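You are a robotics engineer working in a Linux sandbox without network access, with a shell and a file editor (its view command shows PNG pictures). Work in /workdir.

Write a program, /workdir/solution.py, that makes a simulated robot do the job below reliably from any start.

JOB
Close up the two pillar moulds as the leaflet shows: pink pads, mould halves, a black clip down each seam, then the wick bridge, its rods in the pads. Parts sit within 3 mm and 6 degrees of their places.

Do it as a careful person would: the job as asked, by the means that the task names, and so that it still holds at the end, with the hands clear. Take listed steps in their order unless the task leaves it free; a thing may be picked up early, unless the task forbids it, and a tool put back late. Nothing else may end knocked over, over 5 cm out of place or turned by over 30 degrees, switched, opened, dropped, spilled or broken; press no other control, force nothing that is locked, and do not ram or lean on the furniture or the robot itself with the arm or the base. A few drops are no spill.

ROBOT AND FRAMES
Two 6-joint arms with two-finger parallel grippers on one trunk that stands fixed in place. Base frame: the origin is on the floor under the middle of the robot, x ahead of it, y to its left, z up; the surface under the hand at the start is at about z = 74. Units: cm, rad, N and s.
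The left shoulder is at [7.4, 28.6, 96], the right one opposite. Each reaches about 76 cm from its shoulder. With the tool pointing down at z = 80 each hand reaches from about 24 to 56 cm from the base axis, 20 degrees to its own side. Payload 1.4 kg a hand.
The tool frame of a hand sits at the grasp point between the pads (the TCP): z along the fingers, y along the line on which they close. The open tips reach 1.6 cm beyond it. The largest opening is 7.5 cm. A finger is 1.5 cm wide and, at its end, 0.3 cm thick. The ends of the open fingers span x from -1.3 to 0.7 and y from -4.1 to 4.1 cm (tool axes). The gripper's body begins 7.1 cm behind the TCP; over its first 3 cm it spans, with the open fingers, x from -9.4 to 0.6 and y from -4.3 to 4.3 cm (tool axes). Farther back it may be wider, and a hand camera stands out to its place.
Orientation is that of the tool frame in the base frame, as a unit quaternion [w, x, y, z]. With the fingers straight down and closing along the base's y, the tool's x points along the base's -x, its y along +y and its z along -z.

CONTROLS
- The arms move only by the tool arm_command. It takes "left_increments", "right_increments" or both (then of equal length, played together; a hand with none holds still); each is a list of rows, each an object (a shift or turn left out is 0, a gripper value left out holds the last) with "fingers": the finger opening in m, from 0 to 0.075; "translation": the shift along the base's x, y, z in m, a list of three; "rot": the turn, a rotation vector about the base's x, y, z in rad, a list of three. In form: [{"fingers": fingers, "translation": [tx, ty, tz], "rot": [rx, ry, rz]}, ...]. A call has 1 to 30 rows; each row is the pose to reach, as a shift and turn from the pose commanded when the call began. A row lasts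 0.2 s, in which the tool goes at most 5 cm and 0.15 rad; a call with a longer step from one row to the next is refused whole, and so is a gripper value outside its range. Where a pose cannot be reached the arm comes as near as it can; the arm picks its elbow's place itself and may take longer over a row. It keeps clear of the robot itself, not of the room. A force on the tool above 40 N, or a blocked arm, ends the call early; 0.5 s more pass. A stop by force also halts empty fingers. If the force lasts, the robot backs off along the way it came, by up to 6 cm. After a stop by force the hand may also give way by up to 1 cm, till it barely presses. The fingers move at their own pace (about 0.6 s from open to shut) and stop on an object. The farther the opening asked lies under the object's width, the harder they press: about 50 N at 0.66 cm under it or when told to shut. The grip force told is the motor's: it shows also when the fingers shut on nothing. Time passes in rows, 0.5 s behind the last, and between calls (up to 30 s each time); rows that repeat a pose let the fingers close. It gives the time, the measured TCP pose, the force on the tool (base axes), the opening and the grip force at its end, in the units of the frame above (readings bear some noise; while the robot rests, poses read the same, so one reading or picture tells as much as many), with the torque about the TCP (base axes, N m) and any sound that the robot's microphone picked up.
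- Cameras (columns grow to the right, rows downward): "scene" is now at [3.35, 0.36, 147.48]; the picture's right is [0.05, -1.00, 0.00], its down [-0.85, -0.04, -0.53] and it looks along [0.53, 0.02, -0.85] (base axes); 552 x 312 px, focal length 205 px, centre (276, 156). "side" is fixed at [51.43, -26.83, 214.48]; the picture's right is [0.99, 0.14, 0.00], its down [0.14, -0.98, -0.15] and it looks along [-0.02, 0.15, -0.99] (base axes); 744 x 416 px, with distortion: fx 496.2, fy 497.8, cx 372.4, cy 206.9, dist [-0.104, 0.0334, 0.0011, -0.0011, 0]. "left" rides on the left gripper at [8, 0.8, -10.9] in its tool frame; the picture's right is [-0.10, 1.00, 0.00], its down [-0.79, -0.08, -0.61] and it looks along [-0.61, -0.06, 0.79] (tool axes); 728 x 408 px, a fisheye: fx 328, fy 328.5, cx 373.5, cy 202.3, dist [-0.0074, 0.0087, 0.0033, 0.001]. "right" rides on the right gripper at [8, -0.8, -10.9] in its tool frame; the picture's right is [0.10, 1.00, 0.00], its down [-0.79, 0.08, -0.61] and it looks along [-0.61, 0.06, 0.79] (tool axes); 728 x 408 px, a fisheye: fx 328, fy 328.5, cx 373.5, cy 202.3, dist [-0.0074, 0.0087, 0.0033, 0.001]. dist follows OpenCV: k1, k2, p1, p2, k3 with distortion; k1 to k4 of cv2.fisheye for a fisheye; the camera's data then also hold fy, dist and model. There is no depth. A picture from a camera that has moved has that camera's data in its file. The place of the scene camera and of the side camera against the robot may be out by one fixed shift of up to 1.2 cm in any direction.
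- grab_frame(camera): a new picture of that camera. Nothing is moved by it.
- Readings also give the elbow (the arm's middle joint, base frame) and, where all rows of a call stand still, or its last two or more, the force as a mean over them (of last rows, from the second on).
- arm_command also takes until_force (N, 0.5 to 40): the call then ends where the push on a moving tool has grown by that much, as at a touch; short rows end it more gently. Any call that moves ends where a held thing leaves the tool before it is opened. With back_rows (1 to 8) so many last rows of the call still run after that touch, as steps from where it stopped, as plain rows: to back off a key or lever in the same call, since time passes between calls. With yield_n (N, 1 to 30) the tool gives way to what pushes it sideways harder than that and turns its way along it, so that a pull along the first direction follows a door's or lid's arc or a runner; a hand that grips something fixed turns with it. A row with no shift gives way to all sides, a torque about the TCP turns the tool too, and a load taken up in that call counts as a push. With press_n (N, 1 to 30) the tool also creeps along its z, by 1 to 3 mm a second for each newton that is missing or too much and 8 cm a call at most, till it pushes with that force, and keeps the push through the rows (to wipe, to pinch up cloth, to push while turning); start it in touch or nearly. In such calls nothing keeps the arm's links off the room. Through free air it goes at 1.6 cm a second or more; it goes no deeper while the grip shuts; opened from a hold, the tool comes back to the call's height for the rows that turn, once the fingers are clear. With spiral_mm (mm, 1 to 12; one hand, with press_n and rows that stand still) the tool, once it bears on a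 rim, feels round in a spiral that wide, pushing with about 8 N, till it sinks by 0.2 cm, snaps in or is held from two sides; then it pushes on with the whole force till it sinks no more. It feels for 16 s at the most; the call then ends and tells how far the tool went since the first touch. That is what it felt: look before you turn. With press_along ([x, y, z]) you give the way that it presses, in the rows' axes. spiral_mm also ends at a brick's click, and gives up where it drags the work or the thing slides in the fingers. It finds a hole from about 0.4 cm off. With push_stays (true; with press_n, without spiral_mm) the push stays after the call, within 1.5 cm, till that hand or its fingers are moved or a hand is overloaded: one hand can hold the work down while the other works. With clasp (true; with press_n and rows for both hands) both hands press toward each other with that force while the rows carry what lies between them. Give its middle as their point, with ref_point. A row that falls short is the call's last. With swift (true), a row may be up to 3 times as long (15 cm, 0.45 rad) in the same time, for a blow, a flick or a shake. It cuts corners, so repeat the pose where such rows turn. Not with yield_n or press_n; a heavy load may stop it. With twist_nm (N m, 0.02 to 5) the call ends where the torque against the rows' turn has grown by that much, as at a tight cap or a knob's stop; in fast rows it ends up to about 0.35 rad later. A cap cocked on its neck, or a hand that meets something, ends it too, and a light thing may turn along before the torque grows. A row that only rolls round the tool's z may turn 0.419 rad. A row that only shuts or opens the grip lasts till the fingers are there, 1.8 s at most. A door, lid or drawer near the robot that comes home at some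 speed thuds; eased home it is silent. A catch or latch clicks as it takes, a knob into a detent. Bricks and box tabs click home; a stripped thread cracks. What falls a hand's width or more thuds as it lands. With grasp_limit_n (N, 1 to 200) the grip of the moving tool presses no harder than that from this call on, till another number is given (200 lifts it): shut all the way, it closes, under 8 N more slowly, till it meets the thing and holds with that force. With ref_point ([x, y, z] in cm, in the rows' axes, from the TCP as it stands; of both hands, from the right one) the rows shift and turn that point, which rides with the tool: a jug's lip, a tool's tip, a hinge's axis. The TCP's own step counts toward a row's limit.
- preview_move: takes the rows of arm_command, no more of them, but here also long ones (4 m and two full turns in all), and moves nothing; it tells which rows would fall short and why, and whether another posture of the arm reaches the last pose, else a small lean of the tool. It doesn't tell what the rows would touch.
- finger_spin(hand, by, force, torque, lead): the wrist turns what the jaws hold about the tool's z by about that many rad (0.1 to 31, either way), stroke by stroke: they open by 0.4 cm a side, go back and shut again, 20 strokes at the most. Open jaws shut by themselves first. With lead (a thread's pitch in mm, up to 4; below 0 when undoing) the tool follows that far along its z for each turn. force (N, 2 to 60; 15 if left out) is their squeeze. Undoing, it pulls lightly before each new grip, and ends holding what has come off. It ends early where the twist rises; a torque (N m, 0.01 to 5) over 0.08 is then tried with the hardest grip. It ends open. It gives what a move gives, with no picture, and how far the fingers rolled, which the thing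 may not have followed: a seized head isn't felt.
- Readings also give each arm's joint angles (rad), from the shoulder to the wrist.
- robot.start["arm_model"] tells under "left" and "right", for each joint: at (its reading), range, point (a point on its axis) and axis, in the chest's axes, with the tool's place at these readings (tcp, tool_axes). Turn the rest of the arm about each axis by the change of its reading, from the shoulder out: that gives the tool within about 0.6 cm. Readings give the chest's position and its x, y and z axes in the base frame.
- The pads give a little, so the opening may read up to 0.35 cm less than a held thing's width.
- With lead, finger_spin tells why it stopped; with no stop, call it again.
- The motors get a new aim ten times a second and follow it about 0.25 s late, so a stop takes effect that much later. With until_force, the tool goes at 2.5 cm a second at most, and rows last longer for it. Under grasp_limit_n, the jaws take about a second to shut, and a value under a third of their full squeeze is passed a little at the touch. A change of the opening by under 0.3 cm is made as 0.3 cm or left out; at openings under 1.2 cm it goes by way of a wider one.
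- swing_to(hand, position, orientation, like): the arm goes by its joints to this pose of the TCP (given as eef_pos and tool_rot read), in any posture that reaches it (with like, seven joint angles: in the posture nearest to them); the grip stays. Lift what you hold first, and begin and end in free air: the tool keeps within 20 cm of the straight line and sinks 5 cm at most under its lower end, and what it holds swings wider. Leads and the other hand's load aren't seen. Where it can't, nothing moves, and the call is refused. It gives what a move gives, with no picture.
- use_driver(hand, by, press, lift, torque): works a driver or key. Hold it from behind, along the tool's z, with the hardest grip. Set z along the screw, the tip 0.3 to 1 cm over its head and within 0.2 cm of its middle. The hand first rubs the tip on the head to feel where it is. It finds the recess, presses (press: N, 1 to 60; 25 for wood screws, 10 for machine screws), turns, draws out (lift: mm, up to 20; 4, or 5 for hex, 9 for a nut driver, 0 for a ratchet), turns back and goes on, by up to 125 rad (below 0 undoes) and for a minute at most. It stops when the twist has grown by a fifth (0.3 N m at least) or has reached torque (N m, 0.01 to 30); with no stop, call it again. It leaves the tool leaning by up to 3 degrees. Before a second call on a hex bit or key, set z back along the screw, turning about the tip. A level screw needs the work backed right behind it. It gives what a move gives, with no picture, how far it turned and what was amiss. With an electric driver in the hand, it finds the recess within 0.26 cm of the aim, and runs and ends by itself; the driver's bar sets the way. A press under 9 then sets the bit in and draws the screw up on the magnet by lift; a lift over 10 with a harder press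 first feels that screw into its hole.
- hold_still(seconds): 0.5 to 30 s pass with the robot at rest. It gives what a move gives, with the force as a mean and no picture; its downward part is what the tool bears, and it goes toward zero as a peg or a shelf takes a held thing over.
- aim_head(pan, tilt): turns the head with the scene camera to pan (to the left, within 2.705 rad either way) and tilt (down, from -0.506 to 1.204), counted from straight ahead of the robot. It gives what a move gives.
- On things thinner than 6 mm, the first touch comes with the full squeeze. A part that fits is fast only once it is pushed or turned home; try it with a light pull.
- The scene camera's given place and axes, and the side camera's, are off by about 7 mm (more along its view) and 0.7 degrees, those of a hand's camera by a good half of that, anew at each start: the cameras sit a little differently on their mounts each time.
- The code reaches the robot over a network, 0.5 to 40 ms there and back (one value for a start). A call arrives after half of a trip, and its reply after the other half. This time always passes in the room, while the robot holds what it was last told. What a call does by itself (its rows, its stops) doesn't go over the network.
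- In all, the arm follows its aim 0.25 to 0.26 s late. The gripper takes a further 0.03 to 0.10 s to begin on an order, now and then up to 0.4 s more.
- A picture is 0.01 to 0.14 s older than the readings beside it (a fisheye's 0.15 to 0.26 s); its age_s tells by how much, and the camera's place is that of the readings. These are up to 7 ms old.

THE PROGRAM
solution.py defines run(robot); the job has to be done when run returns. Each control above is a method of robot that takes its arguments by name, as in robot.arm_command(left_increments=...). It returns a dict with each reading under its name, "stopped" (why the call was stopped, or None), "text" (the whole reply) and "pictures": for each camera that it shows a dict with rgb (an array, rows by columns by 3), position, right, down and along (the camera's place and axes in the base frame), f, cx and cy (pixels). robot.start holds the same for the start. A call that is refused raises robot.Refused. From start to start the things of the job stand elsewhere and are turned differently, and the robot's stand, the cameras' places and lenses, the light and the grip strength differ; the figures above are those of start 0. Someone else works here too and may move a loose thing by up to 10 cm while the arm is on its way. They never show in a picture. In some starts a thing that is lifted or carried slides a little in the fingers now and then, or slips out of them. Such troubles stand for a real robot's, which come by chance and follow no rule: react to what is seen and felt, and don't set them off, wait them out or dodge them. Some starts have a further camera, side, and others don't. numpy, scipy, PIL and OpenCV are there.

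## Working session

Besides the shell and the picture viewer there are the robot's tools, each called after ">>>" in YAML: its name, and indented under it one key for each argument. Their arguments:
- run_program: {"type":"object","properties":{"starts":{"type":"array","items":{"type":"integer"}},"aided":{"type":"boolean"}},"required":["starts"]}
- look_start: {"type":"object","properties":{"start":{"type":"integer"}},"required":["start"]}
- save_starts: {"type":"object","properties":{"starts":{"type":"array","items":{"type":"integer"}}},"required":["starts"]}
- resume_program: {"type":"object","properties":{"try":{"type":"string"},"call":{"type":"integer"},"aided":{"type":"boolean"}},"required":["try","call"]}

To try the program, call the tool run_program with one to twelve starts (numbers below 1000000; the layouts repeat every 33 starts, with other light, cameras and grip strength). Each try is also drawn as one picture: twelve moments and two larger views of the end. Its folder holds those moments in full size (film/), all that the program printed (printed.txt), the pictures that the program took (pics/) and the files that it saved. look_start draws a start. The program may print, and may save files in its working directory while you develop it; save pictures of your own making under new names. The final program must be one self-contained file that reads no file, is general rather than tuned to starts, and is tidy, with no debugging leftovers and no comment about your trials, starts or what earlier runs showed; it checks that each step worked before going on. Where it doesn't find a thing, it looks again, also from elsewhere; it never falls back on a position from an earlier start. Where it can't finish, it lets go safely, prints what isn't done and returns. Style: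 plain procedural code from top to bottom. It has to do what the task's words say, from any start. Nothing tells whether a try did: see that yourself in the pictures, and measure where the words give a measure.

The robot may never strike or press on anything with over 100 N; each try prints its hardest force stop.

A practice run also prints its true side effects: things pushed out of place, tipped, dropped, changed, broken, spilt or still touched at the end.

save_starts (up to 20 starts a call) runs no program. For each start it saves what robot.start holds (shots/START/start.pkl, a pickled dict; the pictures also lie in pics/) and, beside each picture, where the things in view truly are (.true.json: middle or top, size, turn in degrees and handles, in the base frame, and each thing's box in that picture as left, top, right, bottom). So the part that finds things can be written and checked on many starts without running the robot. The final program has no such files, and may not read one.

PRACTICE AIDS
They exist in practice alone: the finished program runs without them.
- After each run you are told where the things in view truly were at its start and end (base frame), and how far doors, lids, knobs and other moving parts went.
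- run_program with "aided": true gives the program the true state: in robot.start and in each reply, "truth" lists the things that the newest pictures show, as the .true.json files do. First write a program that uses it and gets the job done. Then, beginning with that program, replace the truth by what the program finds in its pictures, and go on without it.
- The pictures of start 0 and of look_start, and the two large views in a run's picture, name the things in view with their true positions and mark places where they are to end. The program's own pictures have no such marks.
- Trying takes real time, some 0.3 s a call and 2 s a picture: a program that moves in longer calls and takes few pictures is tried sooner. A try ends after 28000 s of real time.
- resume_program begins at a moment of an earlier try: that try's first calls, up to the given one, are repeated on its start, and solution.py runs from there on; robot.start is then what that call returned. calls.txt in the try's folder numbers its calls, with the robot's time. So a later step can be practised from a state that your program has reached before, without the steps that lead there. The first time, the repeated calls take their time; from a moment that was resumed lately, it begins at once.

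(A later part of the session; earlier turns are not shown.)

```bash
cd /workdir/dev; wc -l src/*; cat src/8_plan.py
```

```text
   131 src/1_geometry.py
   158 src/2_shapes.py
   110 src/3_bodies.py
   268 src/4_vision.py
   221 src/5_search.py
   241 src/6_track.py
   187 src/7_motion.py
   285 src/8_plan.py
   541 src/9_job.py
  2142 total
# ---------------------------------------------------------------- choosing grips

DOWN = pose(turn=Y * np.pi)
USUAL_TILTS, ODD_TILTS = range(-28, 77, 4), [*range(-176, -40, 12), -36, *range(84, 181, 12)]
ODD = 4.0     # the cost of a way of doing things that is only a last resort
ELBOW_ROOM = 0.6     # a loose part that is closer than this to the gripper is in its way
STRAIGHT_LIFT = {"pad": 2.0, "half": 3.0, "clip": 5.5, "bridge": 2.5}


def sunk_part(tilt, depth):
    """From where to where along a rim, counted from their hold, the fingers reach below it at this tilt and depth."""
    outline = np.concatenate([np.linspace(FINGER[i, [edge, 0]], FINGER[i + 1, [edge, 0]], 40)
                              for edge in (1, 2) for i in (1, 2, 3)]) - PINCH[::2]
    along, down = (outline @ pose(turn=Y * tilt * DEG)[:3:2, :3:2]).T
    return np.array([along[down > -depth].min() - 0.2, along[down > -depth].max()])


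def grip_pose(point, face, tilt, along=0.0, skew=0.0):
    """The fingers closing on this point, across the direction face; angles are in degrees."""
    return (pose(point, Z * (face - 90) * DEG) @ DOWN @ pose(X * along, X * skew * DEG)
            @ pose(turn=-Y * tilt * DEG) @ pose(-PINCH))


def wall_grips(sides, tilt):
    """Pinches in the middle of each wall of a mould half, as deep as the walls beside it allow."""
    for depth in np.arange(1.3, -0.3, -0.05):
        if np.ptp(sunk_part(tilt, depth)) < 2 * APOTHEM[sides] * np.tan(np.pi / sides) - 0.4:
            break
    point, along = [APOTHEM[sides] + WALL / 2, 0, HALF_HEIGHT - depth], -sunk_part(tilt, depth).mean()
    return [(pose(turn=Z * face) @ grip_pose(point, flip, tilt, along), 3 * max(0, 0.8 - depth) ** 2)
            for face in np.arange(1, sides, 2) * np.pi / sides for flip in (0, 180)]


def rim_grips(sides, tilt):
    """Shallow pinches beside each corner of a half's rim, also askew. They keep the gripper off the table when it lies there."""
    corners = half_ring(sides, APOTHEM[sides] + WALL / 2, 0.2)
    rim = np.c_[np.r_[[[10, 0.2]], corners, [[-10, 0.2]]], np.full(len(corners) + 2, HALF_HEIGHT - 0.6)]
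    sunk, grips = sunk_part(tilt, 0.6), []
    for corner, onward in zip(np.r_[rim[1:-1], rim[1:-1]], np.r_[rim[2:] - rim[1:-1], rim[:-2] - rim[1:-1]]):
        if np.ptp(sunk) < np.linalg.norm(onward) - 0.4:
            point, heading = corner + 0.4 * unit(onward), np.arctan2(onward[1], onward[0]) / DEG
            grips += [(grip_pose(point, heading + face, tilt, -edge, skew), 2 * ODD + abs(skew) / 8)
                      for face, edge in zip((270, 90), sunk) for skew in (-30, -15, 0, 15, 30)]
    return grips


def family(kind):
    return kind.split()[-1].rstrip("46")


def grip_width(kind, grip):
    return WALL if family(kind) == "half" else np.ptp(SHAPES[kind]["bulk"] @ grip[:3, 1])


def grips_at(kind, tilt):
    """The fingers' poses in a part's frame at this tilt, each with a cost for holding less surely."""
    sides, usual = 6 if kind.endswith("6") else 4, tilt in USUAL_TILTS
    corners = np.arange(sides) * 360 / sides
    faces = corners + 180 / sides
    if family(kind) == "pad":
        over_rim = RIM_TOP - PLATE_TOP + 0.15 + 0.6 * np.cos(tilt * DEG) + 0.47 * abs(np.sin(tilt * DEG))
        point, along = Z * (over_rim if usual else PAD_HEIGHT / 2), usual * max(0, tilt - 30) / 35
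        return ([(grip_pose(point, face, tilt, along), 0) for face in faces]
                + [(grip_pose(point, face, tilt, along + 0.4), ODD) for face in faces if along > 0.35]
                + [(grip_pose(Z * (1.75 if usual else PAD_HEIGHT / 2), corner, tilt), 2 * ODD) for corner in corners])
    if family(kind) == "clip":
        return [(grip_pose(Z * 3.3, face, tilt), ODD * (face % 90 > 0)) for face in range(0, 360, 45)]
    if family(kind) == "half" and abs(tilt) < 80:
        return wall_grips(sides, tilt) + rim_grips(sides, tilt)
    if kind == "bridge" and usual:
        grips = [(grip_pose(Z * (ROD_LENGTH + 0.62), face, tilt, along, skew) @ pose(-Z * back), abs(along) / 20 + cost)
                 for along in (-9, -6, -4, 0, 4, 6, 9) for face in (90, 270)
                 for skew, back, cost in ((0, 0, 0), (-90, 0.3, ODD), (90, 0.3, ODD), (180, 0.35, ODD))]
        return [(grip, cost) for grip, cost in grips if gripper_gaps(grip[None], CLOUDS[kind], 3.6)[0] > 0.4]
    return []


def as_table(grips):
    return dict(zip(("pose", "tilt", "cost", "width", "leeway"), map(np.array, zip(*grips))))


@functools.lru_cache(maxsize=None)
def grip_table(kind, odd_ones):
    """The usual grips on a part; the odd ones are for parts that stand far off or have fallen over."""
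    return as_table([(grip, tilt, cost, grip_width(kind, grip), 0.0)
                     for tilt in [*USUAL_TILTS, *ODD_TILTS] for grip, cost in grips_at(kind, tilt)
                     if odd_ones or (tilt in USUAL_TILTS and cost < ODD)])


def present_hold(thing):
    return as_table([(inverse(thing["rest"]), 0, 0, thing["width"], 1.2)])


def gripper_gaps(poses, points, widths):
    """For each pose of the fingers, opened a little beyond a width, the gripper's distance from these points."""
    if not len(points) or not len(poses):
        return np.full(len(poses), 10.0)
    x, y, z = ((points - poses[:, None, :3, 3]) @ poses[:, :3, :3]).transpose(2, 0, 1)
    y, half = abs(y), np.reshape(widths, (-1, 1)) / 2
    back, front, thick = (np.interp(z, FINGER[:, 0], FINGER[:, column]) for column in (1, 2, 3))
    fingers = (back - x, x - front, half - y, y - half - 0.6 - thick, -7.1 - z, z - 1.6)
    body = (-10.0 - x, x - 1.0, y - np.maximum(4.7, half + 3.2), -26 - z, z + 6.5 + 0.08 * x)
    camera = (-x, x - 10.2, y - 2.2, -13.3 - z, z + 9.8, 0.785 * x + 0.62 * z - 0.75)
    return np.min([functools.reduce(np.maximum, sides).min(1) for sides in (fingers, body, camera)], 0)


def cloud_of(body):
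    return apply(place(body), CLOUDS[body["kind"]])


def loose_parts():
    return [thing for thing in things("loose") if family(thing["kind"]) in ("pad", "half", "clip")]


def obstacles(near, *but):
    """Points on everything round this place, except on these things."""
    clouds = [cloud_of(body) for body in solids()
              if body["kind"] in CLOUDS and body["state"] != "held" and not any(body is other for other in but)]
    points = np.concatenate(clouds + [WORLD["clutter"]])
    return points[np.linalg.norm(points - near, axis=1) < 26 + points[:, 2] - TABLE]


def table_gaps(poses, grips):
    """How far the fingertips, and the rest of the gripper, stay from the table. A present hold is allowed a little more."""
    heights = corners_along(2, poses, grips["width"] + 2.0) - TABLE
    return heights[..., :4].min(-1) - 0.1 + grips["leeway"], heights[..., 4:].min(-1) - 0.4 + grips["leeway"]


def crowding(thing, T, grips, wanted):
    """For each wanted grip on a thing at this pose, the cost of coming close to the table and to other things.

    Only loose parts may be in the way: they can be set aside, each of them once."""
    movable = [part for part in loose_parts() if part["detour"] or not part["set aside"]]
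    poses, costs = T @ grips["pose"], np.full(len(wanted), np.inf)
    gaps, firm_gaps = (gripper_gaps(poses[wanted], obstacles(T[:3, 3], thing, *but), grips["width"][wanted])
                       for but in ([], movable))
    tight = np.clip(1 - np.minimum(gaps, table_gaps(poses, grips)[1][wanted]) / 1.5, 0, 1.5)
    costs[wanted] = np.where(firm_gaps < -0.2, np.inf, 2 * tight ** 2 + 3 * (gaps < np.minimum(firm_gaps, ELBOW_ROOM)))
    return costs


def strain(places, grips, lift):
    """For each place of a thing, each hand and each grip, the cost of the arm being near its limits there or above."""
    poses = np.asarray(places)[:, None] @ grips["pose"]
    clear = (np.minimum(*table_gaps(poses, grips)) > 0) & (poses[..., 2, 2] < 0.2)
    room = np.full((len(places), 2, len(grips["pose"])), -1.0)
    for side, hand in enumerate(SIDE):
        room[:, side][clear] = np.minimum(*(joints_for(hand, raised(poses[clear], up))[1] for up in (0, lift)))
    return np.where(room < 0, np.inf, 2.5 * np.clip(1 - room / 0.12, 0, 1) ** 2)


def effort(thing, T, grips, lift):
    """For each hand and grip, the cost of holding a thing at this pose."""
    costs = strain([T], grips, lift)[0]
    return costs + crowding(thing, T, grips, np.isfinite(costs).any(0))


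def sharing(places, grips):
    """Costs that keep each hand to its own end of the bridge, so that both can hold it at these places."""
    along = corners_along(0, grips["pose"], grips["width"])
    end = (along.min(1) > 1.5).astype(float) - (along.max(1) < -1.5)
    leftward = np.asarray(places)[:, 1, 0, None, None] * np.array(list(SIDE.values()))[:, None] * end
    return np.where(leftward > 0.7, 0, np.inf)


def spare_places(thing, stances, count):
    """So many poses on free parts of the table, each with a cost for how close other things are."""
    spots, shape = WORLD["free table"], shape_of(thing)
    points = np.concatenate([cloud_of(body)[::3] for body in WORLD["bodies"] if body is not thing and body["kind"] in CLOUDS])
    gaps = np.linalg.norm(spots[:, None, :2] - points[:, :2], axis=2).min(1) - min(shape["half size"][0], 9)
    free = np.flatnonzero(gaps > 2)
    ways = [stance @ pose(turn=Z * spin * DEG) @ pose(-shape["middle"])
            for stance, _ in stances for spin in range(0, 360, stances[0][1])]
    turns = [on_support(thing["kind"], pose(turn=Z * yaw * DEG) @ way, 0) for way in ways for yaw in range(0, 360, 20)]
    pairs = np.random.default_rng(0).permutation(len(free) * len(turns))[:count]
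    spot, turn = free[pairs // len(turns)], pairs % len(turns)
    places = np.array(turns)[turn]
    places[:, :3, 3] += spots[spot]
    return places, np.clip(1 - gaps[spot] / 7, 0, 1)


def tried_in_vain(poses):
    """For each pose of the fingers, a cost for each earlier try from much the same pose."""
    return sum(ODD * (np.linalg.norm(poses[:, :3, 3] - T[:3, 3], axis=1) < 1.5)
               * (np.linalg.norm(poses[:, :3, :3] - T[:3, :3], axis=(1, 2)) < 0.25) for T in WORLD["tried poses"])


def taking_costs(thing, odd_ones):
    """The grips to choose from, and the cost for each hand of taking the thing so. A present hold is the first grip."""
    grips, T = grip_table(thing["kind"], odd_ones), place(thing)
    if thing["state"] != "held":
        lift = (0.3 if odd_ones else 1.0) + 3.5 * (thing["state"] == "stored")
        return grips, grips["cost"] + effort(thing, T, grips, lift) + tried_in_vain(T @ grips["pose"])
    grips = {name: np.r_[column, grips[name]] for name, column in present_hold(thing).items()}
    costs = np.full((2, len(grips["cost"])), np.inf)
    if thing["offered"]:
        costs = grips["cost"] + effort(thing, T, grips, 1.0) + tried_in_vain(T @ grips["pose"]) + sharing([T], grips)[0]
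    holder = [held_by(hand) is thing for hand in SIDE]
    costs[holder] = np.where(np.arange(costs.shape[1]) == 0, 0, np.inf)
    return grips, costs


def seating_costs(thing, seats, grips):
    """The cost for each seat, hand and grip. A clip may be let go a little short of home."""
    lift = STRAIGHT_LIFT[family(thing["kind"])]
    costs = np.array([effort(thing, T, grips, lift) for T in seats])
    if family(thing["kind"]) == "clip":
        costs = np.minimum(costs, [ODD + effort(thing, raised(T, 1.8), grips, lift - 1.8) for T in seats])
    finger_under = abs(grips["pose"][:, 2, 1]) > 0.5
    return costs + grips["cost"] + ((grips["tilt"] - 5) / 25) ** 2 + 5 * ODD * finger_under


def onward_costs(costs, hand_over):
    """From the costs for each hand and grip of going on from spare places, those for each hand that brings a thing."""
    best = costs.min(2)
    return np.where(hand_over[:, None], best[:, ::-1], best.min(1, keepdims=True))[:, :, None]


def spare_place_plan(thing, seats, grips, taking, seating):
    """The best plan that first takes the thing to a spare place. The bridge can't stand there: it is handed over.

    A thing that has fallen over may need two more spare places before it is held the right way up."""
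    toppled = thing["fell"] and (thing["came from"] if thing["state"] == "held" else place(thing))[2, 2] < 0.9
    toppled &= family(thing["kind"]) != "half"
    places, tight = spare_places(thing, STANCES[thing["kind"]][:None if toppled else 1], 1200 if toppled else 2500)
    hand_over = (thing["kind"] == "bridge") & ((places[:, 2, 2] > 0.9) | (np.arange(len(places)) % 4 > 0))
    places[hand_over, 2, 3] = TABLE + (17 if toppled else 12) - ROD_LENGTH * places[hand_over, 2, 2]
    there_and_on = [np.linalg.norm(places[:, :3, 3] - T[:3, 3], axis=1) / 100 for T in (place(thing), seats[0])]
    detour = (1.2 + tight + sum(there_and_on))[:, None, None]
    useful = np.flatnonzero((taking < taking.min() + 2 * ODD).any(0) | (seating < seating.min() + 2 * ODD).any(0) | toppled)
    grips, taking, seating = pick_rows(grips, useful), taking[:, useful], seating[:, useful]
    leaning = np.minimum(grips["tilt"] ** 2, 60 ** 2) / 50 ** 2
    there = strain(places, grips, 4.0) + np.where(hand_over[:, None, None], sharing(places, grips), 0)
    order = np.argsort((detour + there + taking + leaning + onward_costs(there + seating, hand_over)).min((1, 2)))
    places, hand_over, detour, there = (column[order if toppled else order[:45:3]] for column in (places, hand_over, detour, there))
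    there += [[crowding(thing, T, grips, np.isfinite(costs).any(0))] for T, costs in zip(places, there)]
    for _ in range(3 if toppled else 1):
        by_way_of = detour + there + leaning + onward_costs(there + seating, hand_over)
        seating = np.minimum(seating, by_way_of.min(0) + ODD + grips["cost"])
    index, side, grip = np.unravel_index((taking + by_way_of).argmin(), there.shape)
    return (taking + by_way_of).min(), side, useful[grip], None, places[index]


def plan_move(thing, seats):
    """Choose a hand, a grip, and the number of a seat, or else a spare place from which a seat can be reached."""
    for odd_ones in (False, True):
        grips, taking = taking_costs(thing, odd_ones)
        seating = seating_costs(thing, seats, grips)
        direct = taking + seating + (1000 if thing["kind"] == "unread clip" or thing["detour"] else 0)
        number, side, grip = np.unravel_index(direct.argmin(), direct.shape)
        plans = [(direct.min(), side, grip, number, None)]
        if direct.min() > taking.min() + seating.min() + 1.5:
            plans.append(spare_place_plan(thing, seats, grips, taking, seating.min(0)))
        cost, side, grip, number, spare = min(plans, key=lambda plan: plan[0])
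        if cost < 2 * ODD:
            break
    TRACE("plan", thing["kind"], thing["state"], list(SIDE)[side], "tilt", grips["tilt"][grip], "extra", round(grips["cost"][grip], 1), "cost", round(cost, 2), "direct", round(direct.min(), 2), "pick", round(taking.min(), 2), "seat", round(seating.min(), 2), None if spare is None else spare[:2, 3].round())
    if cost >= 1000:
        thing["detour"] = False
        if thing["state"] == "loose":
            forget(thing)
        raise Setback("no grip reaches it")
    return list(SIDE)[side], grips["pose"][grip], number, spare


# The parts in the leaflet's order, each with its kind and its seat on the base. The rear is the base's +y side.
MOULD_TOP = LEDGE + HALF_HEIGHT + CLIP_CAP
SEATS = {
    "six-sided pad": ("pad6", pose([SOCKET_X[6], 0, PLATE_TOP])),
    "square pad": ("pad4", pose([SOCKET_X[4], 0, PLATE_TOP])),
    "rear six-sided half": ("half6", pose([SOCKET_X[6], 0, LEDGE])),
    "rear square half": ("half4", pose([SOCKET_X[4], 0, LEDGE])),
    "front six-sided half": ("half6", pose([SOCKET_X[6], 0, LEDGE], Z * np.pi)),
    "front square half": ("half4", pose([SOCKET_X[4], 0, LEDGE], Z * np.pi)),
    "six-sided mould's inner clip": ("clip", pose([SOCKET_X[6] + CLIP_OUT, 0, MOULD_TOP - CLIP_HEIGHT])),
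    "square mould's inner clip": ("clip", pose([SOCKET_X[4] - CLIP_OUT, 0, MOULD_TOP - CLIP_HEIGHT], Z * np.pi)),
    "six-sided mould's outer clip": ("clip", pose([SOCKET_X[6] - CLIP_OUT, 0, MOULD_TOP - CLIP_HEIGHT], Z * np.pi)),
    "square mould's outer clip": ("clip", pose([SOCKET_X[4] + CLIP_OUT, 0, MOULD_TOP - CLIP_HEIGHT])),
    "wick bridge": ("bridge", pose(Z * (MOULD_TOP - ROD_LENGTH)))}


def alike_seats(kind, seat):
    """The seat in all the turns in which the part is the same."""
    count = {"pad6": 6, "pad4": 4, "bridge": 2}.get(kind, 1)
    return [seat @ pose(turn=Z * 2 * np.pi * turn / count) for turn in range(count)]
```

```bash
cd /workdir/dev; cat src/9_job.py
```

```text
# ---------------------------------------------------------------- finding the parts

# Places of the open fingers against a point, in their own axes, from which the hand's camera sees that point.
PEERING_OFFSETS = [(4, 0, -14.3), (14, 0, -12), (20, 0, -6), (10, 0, -20), (22, 0, -20), (8, 19, -18), (8, -19, -18)]


def set_up(robot):
    WORLD.clear()
    WORLD.update({"robot": robot, "bodies": [], "cov": np.zeros((0, 0)), "eyes": {}, "arms": {},
                  "missing": 0, "refuted": [], "tried poses": []})
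    for camera in ("scene", *SIDE):
        steady, offsets, unsteady = HAND_ERRORS if camera in SIDE else HEAD_ERRORS
        WORLD["eyes"][camera] = add_body(
            "eye", np.eye(4), unsteady, unsteady=unsteady, joints=np.inf, effects=0.0, mount=np.eye(4),
            steady=add_body("error", np.eye(4), steady), offsets=add_body("error", np.eye(4), offsets),
            white=np.log(np.float32([165, 150, 130])))
    for hand in SIDE:
        eye = WORLD["eyes"][hand]
        WORLD["arms"][hand] = {"eye": eye, "fingers": add_body("fingers", np.eye(4), spread(0.35, 0.35, 0.3, 0.3), eye)}
    note(robot.start)
    for hand, arm in WORLD["arms"].items():
        arm["command"] = arm["eye"]["reading"]
        arm["eye"]["mount"] = inverse(arm["command"]) @ given_pose(robot.start["pictures"][hand])
    WORLD["stand"] = add_body("robot stand", np.eye(4), spread(0.1, 0.1, 0.1, 0.1))
    kinds = ["base", "block"] + [kind.replace("clip", "unread clip") for kind, _ in SEATS.values()]
    WORLD["base"], WORLD["block"], *_, bridge = [add_body(kind, np.eye(4), np.eye(6), state="lost") for kind in kinds]
    store(bridge)


def depth_in(region):
    return cv2.distanceTransform(np.uint8(region), cv2.DIST_L2, 5)


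def chart_table(view):
    """From the head's picture, note where the table is bare, and where other things may stand on it."""
    bare = table_region(view, expected_colours(view) < UNMODELLED)
    table = cv2.morphologyEx(np.uint8(bare), cv2.MORPH_CLOSE, np.ones((13, 13))) > 0
    free = (depth_in(bare) > 6) & (depth_in(depth_in(table) < 12) < 5.5)
    WORLD["free table"] = GROUND[3::3, ::3][free[3::3, ::3]]
    beyond = depth_in(~table)
    behind = (beyond > 1) & (beyond < 14) & (np.cumsum(bare, 0) > 15)
    WORLD["clutter"] = (GROUND + Z * (1 + 1.9 * beyond[..., None]))[:, ::2][behind[:, ::2]]


def stray_spots(view, thing, near, radius):
    """The spots round a point at which this view may show a lost thing: first those that are near, stout and in the open."""
    clues, spots = clues_for(view, thing["kind"]), []
    depths = depth_in(clues[shape_of(thing)["colours"][0]] > 0.1)
    for (left, top, width, height, _), spot in stray_patches(view, thing["kind"], clues):
        box = np.s_[max(top - 3, 0):top + height + 3, max(left - 3, 0):left + width + 3]
        stoutness, openness = depths[box].max() / pixels_per_cm(view, spot), view["bare"][box].mean()
        distance = np.hypot(*(spot - near)[:2])
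        if distance < radius and stoutness > 0.45:
            spots.append((distance - 60 * min(stoutness, 0.9) - 100 * min(openness, 0.4), spot))
    return [spot for _, spot in sorted(spots, key=lambda entry: entry[0])]


def survey():
    """Look over the whole table with the head, the arms being out of the way."""
    for hand in SIDE:
        park(hand)
    for pan in (0.0, 0.45, -0.45):
        note(WORLD["robot"].aim_head(pan=pan, tilt=1.0))
        view = look("scene")
        if pan == 0:
            chart_table(view)
            for thing in things("lost"):
                thing["hints"] = stray_spots(view, thing, middle_of(thing), 100)[:3]
        if all(thing["fell"] for thing in things("lost")):
            break


def use(hand):
    """Clear the table for this hand."""
    for other in SIDE:
        if other != hand and not (held_by(other) and held_by(other)["offered"]):
            park(other)


def peer_at(point, facing=Z):
    """Take a view with a hand's camera close to a point, if possible from the side that faces this way."""
    turns = [pose(point, Z * heading * DEG) @ pose(turn=-Y * tilt * DEG) @ DOWN @ pose(turn=Z * roll * DEG)
             for heading in range(-90, 91, 30) for tilt in (0, 25, 50, 70) for roll in range(-120, 121, 30)]
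    poses = np.array([T @ pose(offset) for T in turns for offset in PEERING_OFFSETS])
    clear = (corners_along(2, poses, 7.5).min(1) > CARRY_LEVEL - 1) & (corners_along(0, poses, 7.5).min(1) > STAND_FRONT + 1)
    clear[clear] = gripper_gaps(poses[clear], obstacles(point), 4) > 2
    choices = []
    for hand in SIDE:
        sight = (poses @ WORLD["eyes"][hand]["mount"])[:, :3, 3] - point
        worth = np.maximum(0.3 + unit(sight) @ facing, 0.02) / np.linalg.norm(sight, axis=1) / (1 + tried_in_vain(poses))
        worth *= clear & (joints_for(hand, poses)[1] > 0.03)
        choices.append((worth.max(), hand, poses[worth.argmax()]))
    worth, hand, T = max(choices, key=lambda choice: choice[0])
    if worth > 0:
        use(hand)
        WORLD["tried poses"].append(T)
        travel(hand, T, None if held_by(hand) else 7.5)
    return look(hand)


def make_out(thing, spot):
    """Look at a spot from several sides to see whether this lost part is there, and how it lies."""
    kind, views, matches = thing["kind"], [], []
    for facing in (Y + 0.6 * Z, -Y + 0.6 * Z, Z):
        view = peer_at(spot, unit(facing))
        views.append({**view, "eye": dict(view["eye"]), "clues": clues_for(view, kind)})
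        if thing["state"] != "lost":
            return
    for cover, T in best_covers(views, kind, spot):
        T = T @ upended(kind) if T[2, 2] < 0 and family(kind) in ("half", "clip") else T
        on_table = underside(kind, T) < TABLE + 0.3
        T = on_support(kind, T) if on_table else T
        leeway = spread(0.4, 0.08 if on_table else 0.4, 5, 5, -T[:3, :3] @ SHAPES[kind]["bulk"].mean(0))
        set_loose(thing, T, leeway)
        matches.append((cover + 0.4 * try_pose(view, thing, T, leeway)[0] ** 4, T, leeway))
        TRACE("cover", kind, round(cover, 3), thing["seen"], round(match_of(thing), 2), middle_of(thing).round(1), T[:3, 2].round(2))
    score, T, leeway = max(matches, key=lambda match: match[0])
    set_loose(thing, try_pose(view, thing, T, leeway / 4)[1], leeway)
    if score < 0.65:
        forget(thing)
    elif kind == "bridge" and apart(T, in_block())[0] < 1.5 and T[2, 2] > 0.9:
        store(thing)
    else:
        thing["fell"] = True
        take_in(next(hand for hand in SIDE if WORLD["eyes"][hand] is view["eye"]), view["picture"])


def look_for(thing):
    """Look for a lost thing with the hands' cameras: where the head saw its colour, where it last was, and all over."""
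    all_over = [(22, -30), (42, -35), (62, -25), (42, 0), (22, 0), (22, 30), (42, 35), (62, 25)]
    for spot in filter(in_work_area, thing["hints"] + [middle_of(thing)] + all_over):
        if thing["state"] == "lost":
            spot = np.r_[spot[:2], TABLE]
            strays = stray_spots(peer_at(spot), thing, spot, 15)
            if strays and thing["state"] == "lost" and thing["kind"] not in ("base", "block"):
                make_out(thing, strays[0])


def unseated(kind):
    return [thing for thing in solids() if thing["kind"].endswith(kind) and thing["seat"] is None]


def find(kind):
    """The parts of this kind that are yet to be seated. If none is known, look for one."""
    for thing in things("lost"):
        if not unseated(kind) and any(rides_on(body, thing) and body["kind"].endswith(kind) for body in WORLD["bodies"]):
            look_for(thing)
    if not unseated(kind):
        WORLD["missing"] = -1
        raise Setback(f"no {family(kind)} is to be seen")
    return unseated(kind)


def choose_part(name):
    """The part to take next: the last one marked for a detour, else one for this seat that was begun with or is nearest."""
    kind, seat = SEATS[name]
    seat = place(WORLD["base"]) @ seat
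    parts = sorted((part for part in loose_parts() if part["detour"]), key=lambda part: part["set aside"])[-1:] or find(kind)
    thing = min(parts, key=lambda part: (not part["begun"], part["kind"] == "unread clip", apart(place(part), seat)[0]))
    thing["begun"] = True
    if thing["kind"] == "unread clip":
        peer_at(middle_of(thing), -(place(thing) @ pose(turn=Z * thing["slot"][:4].argmax() * np.pi / 2))[:3, 0])
    if thing["state"] == "lost":
        raise Setback("something has been moved")
    if family(thing["kind"]) == "half" and abs(thing["T"][2, 2]) < 0.5:
        ends = thing["T"], thing["T"] @ upended(thing["kind"])
        thing["T"] = min(ends, key=lambda T: effort(thing, T, grip_table(thing["kind"], True), 1.0).min())
    return thing


# ---------------------------------------------------------------- picking up and putting down
# A target is a pose that counts from a body, or the mean of several such poses.

def target_pose(target):
    poses = [place(body) @ T for body, T in target]
    return nudged(poses[0], np.mean([step_between(poses[0], T) for T in poses], 0))


def fingers_for(hand, T):
    """The fingers' pose that brings what they hold, or else themselves, to this pose."""
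    return T @ inverse(held_by(hand)["T"]) if held_by(hand) else T


def check_hold(hand):
    """Make sure that the load of this hand is still between its fingers."""
    thing = held_by(hand)
    if thing and WORLD["arms"][hand]["fingers"]["opening"] < 0.4 * thing["width"]:
        thing["fell"] = True
        forget(thing)
        raise Setback("the part slipped out of the fingers")


def watch(hand, target):
    """Look with a hand, and make sure that its load is still in it and its target still there."""
    before = target_pose(target)
    check_hold(hand)
    look(hand)
    distance, angle = apart(before, target_pose(target))
    if distance > 2 or angle > 10 * DEG or any(rides_on(body, lost) for body, _ in target for lost in things("lost")):
        raise Setback("something has been moved")


def home_in(hand, target, offset, allowed, height_weight=0.33, move=steer):
    """Steer by the hand's camera till the load, or else the fingers, is at this offset from the target."""
    for attempt in range(6):
        move(hand, fingers_for(hand, pose(offset) @ target_pose(target)))
        watch(hand, target)
        goal = within_reach(hand, fingers_for(hand, pose(offset) @ target_pose(target)))
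        load = inverse(fingers_for(hand, np.eye(4)))
        miss = step_between(finger_pose(hand) @ load, goal @ load)
        TRACE("  miss", np.round(offset, 1), (miss[:3] * 10).round(1), (miss[3:] / DEG).round(1))
        worst = max(np.hypot(*miss[:2]), abs(miss[2]) * height_weight, np.linalg.norm(miss[3:]) * 2.5)
        if worst < allowed * (1 + attempt / 4):
            break
    if np.linalg.norm(miss[:3]) > 1.5:
        raise Setback("the arm doesn't get there")


def withdraw(hand, thing, opening, distance=3.5):
    """Open the fingers and draw them off a part. If something keeps them from opening, they must not wedge in it."""
    fingers, opening = WORLD["arms"][hand]["fingers"], min(opening, 7.5)
    ease_off(hand)
    set_fingers(hand, opening)
    if fingers["opening"] < opening - 0.3:
        TRACE("blocked opening", fingers["opening"], opening)
        set_fingers(hand, max(fingers["opening"] - 0.1, 0))
    T = finger_pose(hand)
    glide(hand, within_reach(hand, pose(way_out(thing, T) * distance) @ T))


def close_on(hand, thing, grip):
    """Steer the fingers round a part and shut them. Returns the part's pose in their frame."""
    fingers, width, target = WORLD["arms"][hand]["fingers"], grip_width(thing["kind"], grip), [(thing, grip)]
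    before = way_out(thing, target_pose(target)) * 2.6
    hovers = np.array([pose(before + Z * height) @ target_pose(target) for height in (3, 5, 7, 9)])
    first = np.argmax(np.minimum(gripper_gaps(hovers, obstacles(middle_of(thing), thing), width), 1.5))
    travel(hand, hovers[first], min(width + 2.0, 7.5))
    watch(hand, target)
    if first:
        home_in(hand, target, before + Z * 3, 0.5)
    seen, match = thing["seen"], match_of(thing)
    home_in(hand, target, before, 0.3)
    if max(match, match_of(thing)) < 0.5 and thing["state"] != "held":
        if max(seen, thing["seen"]) >= 12:
            forget(thing)
        raise Setback("the part is not to be seen between the fingers")
    if before[2] < 1.5 and family(thing["kind"]) == "half":
        for share in (0.6, 0):
            home_in(hand, target, before * share, 0.2, 1.0, glide)
    else:
        home_in(hand, target, before * 0, 0.15, 0.7)
    # The closing fingers square the part up between them; only a miss in their own plane stays.
    miss = as_step(inverse(target_pose(target)) @ finger_pose(hand))
    set_fingers(hand, 0)
    TRACE("closed", fingers["opening"])
    skew = np.arcsin(grip[2, 1]) if family(thing["kind"]) == "half" else 0.0
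    if not 0.4 * width < fingers["opening"] < width + 0.7 + abs(skew):
        raise Setback("the fingers missed the part")
    squared = turned_about(grip, apply(grip, PINCH), skew * unit(np.cross(Z, grip[:3, 1])))
    return inverse(squared @ nudged(np.eye(4), miss * [1, 0, 1, 0, 1, 0]))


def draw_out(hand):
    """Lift the bridge out of its block. The rods bind when askew, so it must neither droop nor be leaned."""
    bridge, block, low = held_by(hand), WORLD["block"], WORLD["arms"][hand]["command"]
    T, foot = finger_pose(hand), place(bridge)[:3, 3]
    tipped = turned_about(T, foot, np.cross(foot - T[:3, 3], Z) * 0.2 * DEG)
    inward = unit((SHOULDER[hand] - foot) * [1, 1, 0])
    for height in (2.0, 5.5):
        glide(hand, first_in_reach(hand, [pose(inward * shift + Z * height) @ tipped for shift in np.arange(0, 2, 0.1)]))
    watch(hand, [(WORLD["stand"], T)])
    if block["state"] == "lost" or (block["seen"] >= 12 and block["agrees"] < 0.7):
        press(hand, raised(low, -0.5))
        store(bridge)
        withdraw(hand, bridge, bridge["width"] + 2.0)
        raise Setback("the block comes along with the bridge")


def pick_up(hand, thing, grip):
    """Grip a part, which the other hand may be holding out, and lift it a little."""
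    fingers, width = WORLD["arms"][hand]["fingers"], grip_width(thing["kind"], grip)
    planned, givers = place(thing) @ grip, [other for other in SIDE if held_by(other)]
    stored = thing["state"] == "stored"
    use(hand)
    try:
        in_hand = close_on(hand, thing, grip)
    except Setback:
        WORLD["tried poses"].append(planned)
        withdraw(hand, thing, width + 2.0)
        raise
    thing.update({"came from": place(thing), "width": width, "offered": False})
    attach(thing, finger_pose(hand) @ in_hand, spread(0.08, 0.08, 1.3, 1.3, in_hand[:3, 3] - PINCH), fingers, "held")
    for giver in givers:
        withdraw(giver, thing, width + 2.0)
        park(giver)
    if stored:
        draw_out(hand)
    else:
        glide(hand, within_reach(hand, pose(4.0 * upward(finger_pose(hand))) @ finger_pose(hand)))
        watch(hand, [(WORLD["stand"], np.eye(4))])


def press(hand, command, wiggle=0.0):
    """Go slowly to a command, then circle this widely round it. The arm gives, so a command beyond a stop is a push."""
    turns = np.arange(1, 19) * np.pi / 3
    circling = [pose(wiggle * np.sin(turn / 6) * np.array([np.cos(turn), np.sin(turn), 0])) @ command for turn in turns]
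    play(hand, rows_along(hand, [command], 0.4) + (circling if wiggle else []) + [command])


def hold_out(hand, spot):
    """Offer the held part to the other hand at this pose."""
    travel(hand, fingers_for(hand, spot))
    watch(hand, [(WORLD["stand"], spot)])
    held_by(hand).update(offered=True, detour=False)


def put_down(hand, spot):
    """Stand the held part at a pose in which it rests, and let go of it."""
    thing, target = held_by(hand), [(WORLD["stand"], spot)]
    travel(hand, fingers_for(hand, raised(spot, 4)))
    watch(hand, target)
    home_in(hand, target, Z * 0.7, 0.35)
    drop = underside(thing["kind"], place(thing)) - underside(thing["kind"], spot)
    press(hand, raised(WORLD["arms"][hand]["command"], -drop - 0.3))
    set_loose(thing, nudged(spot, step_between(spot, place(thing)) * [1, 1, 0, 0, 0, 1]), spread(0.3, 0.03, 0.1, 3))
    withdraw(hand, thing, thing["width"] + 1.6)
    look(hand)


# ---------------------------------------------------------------- seating

# For each sort of part, the stops on the way to its seat: offset from the seat and the miss allowed there.
APPROACH = {"pad": [((0, 0, 2.0), 0.25), ((0, 0, 1.0), 0.08)],
            "half": [((0, 0.7, 2.6), 0.3), ((0, 0.15, 1.2), 0.1)],
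            "clip": [((0, 0, 5.0), 0.3), ((0, 0, 4.45), 0.05)],
            "bridge": [((0, 0, 9.8), 0.5), ((0, 0, 5.0), 0.5), ((0, 0, 2.3), 0.15)]}
# How far over its seat a part that misses comes to rest, below what it is surely in, and how far aside it is tried.
ENTRY = {"pad": (0.6, 0.3, 0.12), "half": (0.8, 0.45, 0.12), "clip": (4.0, 3.3, 0.09), "bridge": (1.5, 1.1, 0.5)}


def push_down(hand, target, command, wiggle=0.0):
    """Press to this command. Returns how far the held part then is above and beside its target."""
    press(hand, command, wiggle)
    check_hold(hand)
    look(hand)
    miss = step_between(target_pose(target), place(held_by(hand)))
    TRACE("pressed", wiggle, (miss[:3] * 10).round(1), (miss[3:] / DEG).round(1))
    return miss[2], np.hypot(*miss[:2])


def enter_seat(hand, target):
    """Steer the held part over its seat and ease it in. Only a light push is used: a mould tips over readily."""
    sort, axes = family(held_by(hand)["kind"]), target_pose(target)[:3, :3]
    stops, (entry, inside, dither) = APPROACH[sort], ENTRY[sort]
    travel(hand, fingers_for(hand, pose(axes @ stops[0][0] * [3, 3, 1] + 2 * Z) @ target_pose(target)))
    watch(hand, target)
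    across = unit(finger_pose(hand)[:3, 1] * [1, 1, 0])
    for attempt, (ahead, aside) in enumerate(((0, 0), (1, 0), (-1, 0), (0, 0.7), (0, -0.7), (2, 0), (-2, 0))):
        shift = dither * (ahead * np.cross(across, Z) + aside * across)
        for offset, allowed in stops[-1 if attempt else 0:]:
            home_in(hand, target, axes @ offset + shift, allowed)
        hover = WORLD["arms"][hand]["command"]
        if sort == "half":
            shift = shift - 0.15 * axes[:, 1]
        home = command_for(hand, fingers_for(hand, pose(shift) @ target_pose(target)))
        if sort == "half":
            press(hand, raised(home, 1.15))
        for depth, wiggle in ((0.9, 0), (1.3, 0 if sort == "clip" else 0.4)):
            above, beside = push_down(hand, target, raised(home, entry - depth), wiggle)
            if above < inside and beside < 0.6:
                return True
        press(hand, hover)
    return False


def push_home(hand, target):
    """Push a part that has entered its seat down as far as the fingers can follow it."""
    thing, short = held_by(hand), 0
    if thing["kind"] == "clip":
        heights = np.arange(0, 2.5, 0.2)
        poses = np.array([fingers_for(hand, raised(target_pose(target), height)) for height in heights])
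        short = heights[np.argmax(gripper_gaps(poses, obstacles(poses[0, :3, 3]), thing["width"]) > 0.15)]
    if thing["kind"] == "bridge":
        home_in(hand, target, Z * 0.5, 0.1)
    above = step_between(target_pose(target), place(thing))[2]
    home = command_for(hand, fingers_for(hand, raised(target_pose(target), short)))
    for depth in (0.25, 0.35, 0.7):
        if above > short + 0.2:
            above, _ = push_down(hand, target, raised(home, max(above - short - 1.8, -depth)))


def settle(thing, name):
    """Count a part as seated if it is close enough to this seat. Tells whether it is."""
    top = pose(shape_of(thing)["middle"] * [1, 1, 2])
    for seat in alike_seats(*SEATS[name]):
        seat = place(WORLD["base"]) @ seat
        distance, angle = apart(seat @ top, place(thing) @ top)
        if distance < (0.22 if thing["kind"] == "bridge" else 0.35) and angle < 6 * DEG:
            attach(thing, seat, SEAT_PLAY, WORLD["base"], "seated")
            thing["seat"] = name
    return thing["seat"] == name


def check_seat(hand, thing, name, seat):
    """Make sure, from the hand that has just let go of it, that a part sits in its place."""
    top = shape_of(thing)["middle"] * [1, 1, 2]
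    attach(thing, place(WORLD["base"]) @ seat, spread(0.15, 0.1, 1.5, 2, -top), WORLD["base"], "seated")
    follow_slide(look(hand), thing, (0, -0.4, -0.8, -1.2, -1.6), (), 6)
    TRACE("seated", thing["kind"], (step_between(seat @ pose(top), thing["T"] @ pose(top)) * np.repeat([10, 1 / DEG], 3)).round(1), thing["seen"], round(thing["agrees"], 2))
    if thing["seen"] >= 12 and thing["agrees"] < 0.35:
        thing["fell"] = True
        forget(thing)
        raise Setback("it is not in its seat")
    if not settle(thing, name):
        set_loose(thing, place(thing), spread(0.3, 0.3, 2, 2, -top))
        raise Setback("it doesn't sit right")


def seat_part(hand, name, seat):
    thing, target = held_by(hand), [(WORLD["base"], seat)]
    if thing["kind"] == "clip":
        target = [(half, inverse(half["rest"]) @ seat) for half in things("seated")
                  if family(half["kind"]) == "half" and apart(half["rest"], seat)[0] < 7.5]
    if not enter_seat(hand, target):
        thing["detour"] = True
        raise Setback("it doesn't go in")
    push_home(hand, target)
    set_loose(thing, place(thing), spread(0.3, 0.3, 2, 2))
    withdraw(hand, thing, thing["width"] + 1.1, 7.0 if thing["kind"] == "bridge" else 3.5)
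    check_seat(hand, thing, name, seat)


# ---------------------------------------------------------------- the job

def open_seats():
    return [name for name in SEATS if not any(thing["seat"] == name for thing in WORLD["bodies"])]


def easiest_place(hand, places, costs):
    """The one of these poses, which have these costs, at which the hand can best leave what it holds."""
    costs = costs + strain(places, present_hold(held_by(hand)), 4.0)[:, list(SIDE).index(hand), 0]
    if np.isinf(costs.min()):
        raise Setback("there is no place to put it")
    return places[costs.argmin()]


def lay_down(hand):
    """Put what a hand still holds on a free part of the table."""
    thing = held_by(hand)
    if thing:
        places, tight = spare_places(thing, STANCES[thing["kind"]], 2500)
        unsteady = (places[:, 2, 2] > 0.9) == (thing["kind"] == "bridge")
        put_down(hand, easiest_place(hand, places, tight + ODD * unsteady))


def in_the_way(thing, grip, places, room):
    """The loose parts that the gripper would come closer to than this, with a thing so held at these places."""
    poses, width = np.array(places) @ grip, grip_width(thing["kind"], grip)
    return [part for part in loose_parts() if part is not thing and gripper_gaps(poses, cloud_of(part), width).min() < room]


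def walled_in():
    """The loose parts that will be much harder to reach once the moulds stand."""
    moulds = np.concatenate([apply(place(WORLD["base"]) @ seat, CLOUDS[kind][::2])
                             for kind, seat in SEATS.values() if family(kind) in ("half", "clip")])
    parts = []
    for part in loose_parts():
        grips, costs = taking_costs(part, False)
        rows = np.flatnonzero(costs.min(0) < costs.min() + 2.5)
        if len(rows) and gripper_gaps(place(part) @ grips["pose"][rows], moulds, grips["width"][rows]).max() < 1:
            parts.append(part)
    return parts


def set_aside(parts):
    """Mark and number these parts, each only once, for a detour to a spare place. Tells whether any was marked."""
    parts = [part for part in parts if not part["set aside"]]
    for part in parts:
        TRACE("set aside", part["kind"], place(part)[:2, 3].round())
        part.update({"set aside": 1 + max(body["set aside"] for body in WORLD["bodies"]), "detour": True})
    return bool(parts)


def work_on(name):
    """Take the next step towards filling this seat."""
    TRACE("JOB", name)
    for hand in SIDE:
        check_hold(hand)
    if len(things("lost")) > WORLD["missing"]:
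        survey()
        if any(thing["fell"] for thing in things("lost")):
            for thing in things("lost"):
                look_for(thing)
    WORLD["missing"] = len(things("lost"))
    base = find("base")[0]
    if name == "rear six-sided half":
        set_aside(walled_in())
    thing = things("held")[0] if things("held") else choose_part(name)
    own = next(other for other in open_seats() if thing["kind"].endswith(SEATS[other][0]))
    if thing["state"] == "loose" and settle(thing, own):
        return
    thing["detour"] |= own != name
    seats = alike_seats(*SEATS[own])
    hand, grip, number, spare = plan_move(thing, [place(base) @ seat for seat in seats])
    goal = place(base) @ seats[number] if spare is None else spare
    if held_by(hand) is not thing:
        if thing["offered"] or not set_aside(in_the_way(thing, grip, [place(thing), goal], ELBOW_ROOM)):
            pick_up(hand, thing, grip)
    elif spare is None and set_aside(in_the_way(thing, grip, [goal], 0)):
        thing["detour"] = True
    elif spare is None:
        seat_part(hand, name, seats[number])
    elif underside(thing["kind"], spare) < TABLE + 1:
        put_down(hand, spare)
    elif own == name:
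        hold_out(hand, spare)
    else:
        put_down(hand, easiest_place(hand, np.array(alike_seats("bridge", in_block())), 0))


def attempt(label, step, *arguments):
    """Carry out a step, and report it if it does not work."""
    try:
        step(*arguments)
    except (Setback, ValueError, WORLD["robot"].Refused) as trouble:
        TRACE("SETBACK", trouble, traceback.format_exc() if isinstance(trouble, ValueError) else "")
        print(f"{label}: {trouble}")


def run(robot):
    set_up(robot)
    steps_left = dict.fromkeys(SEATS, 20)
    while open_seats() and steps_left[open_seats()[0]]:
        name = open_seats()[0]
        steps_left[name] -= 1
        attempt(name, work_on, name)
    for hand in SIDE:
        attempt("letting go", lay_down, hand)
        attempt("clearing the hands", park, hand)
    TRACE(look("scene") and "")
    print("Not done: " + ", ".join(open_seats()) if open_seats() else "Both moulds are closed up.")
```

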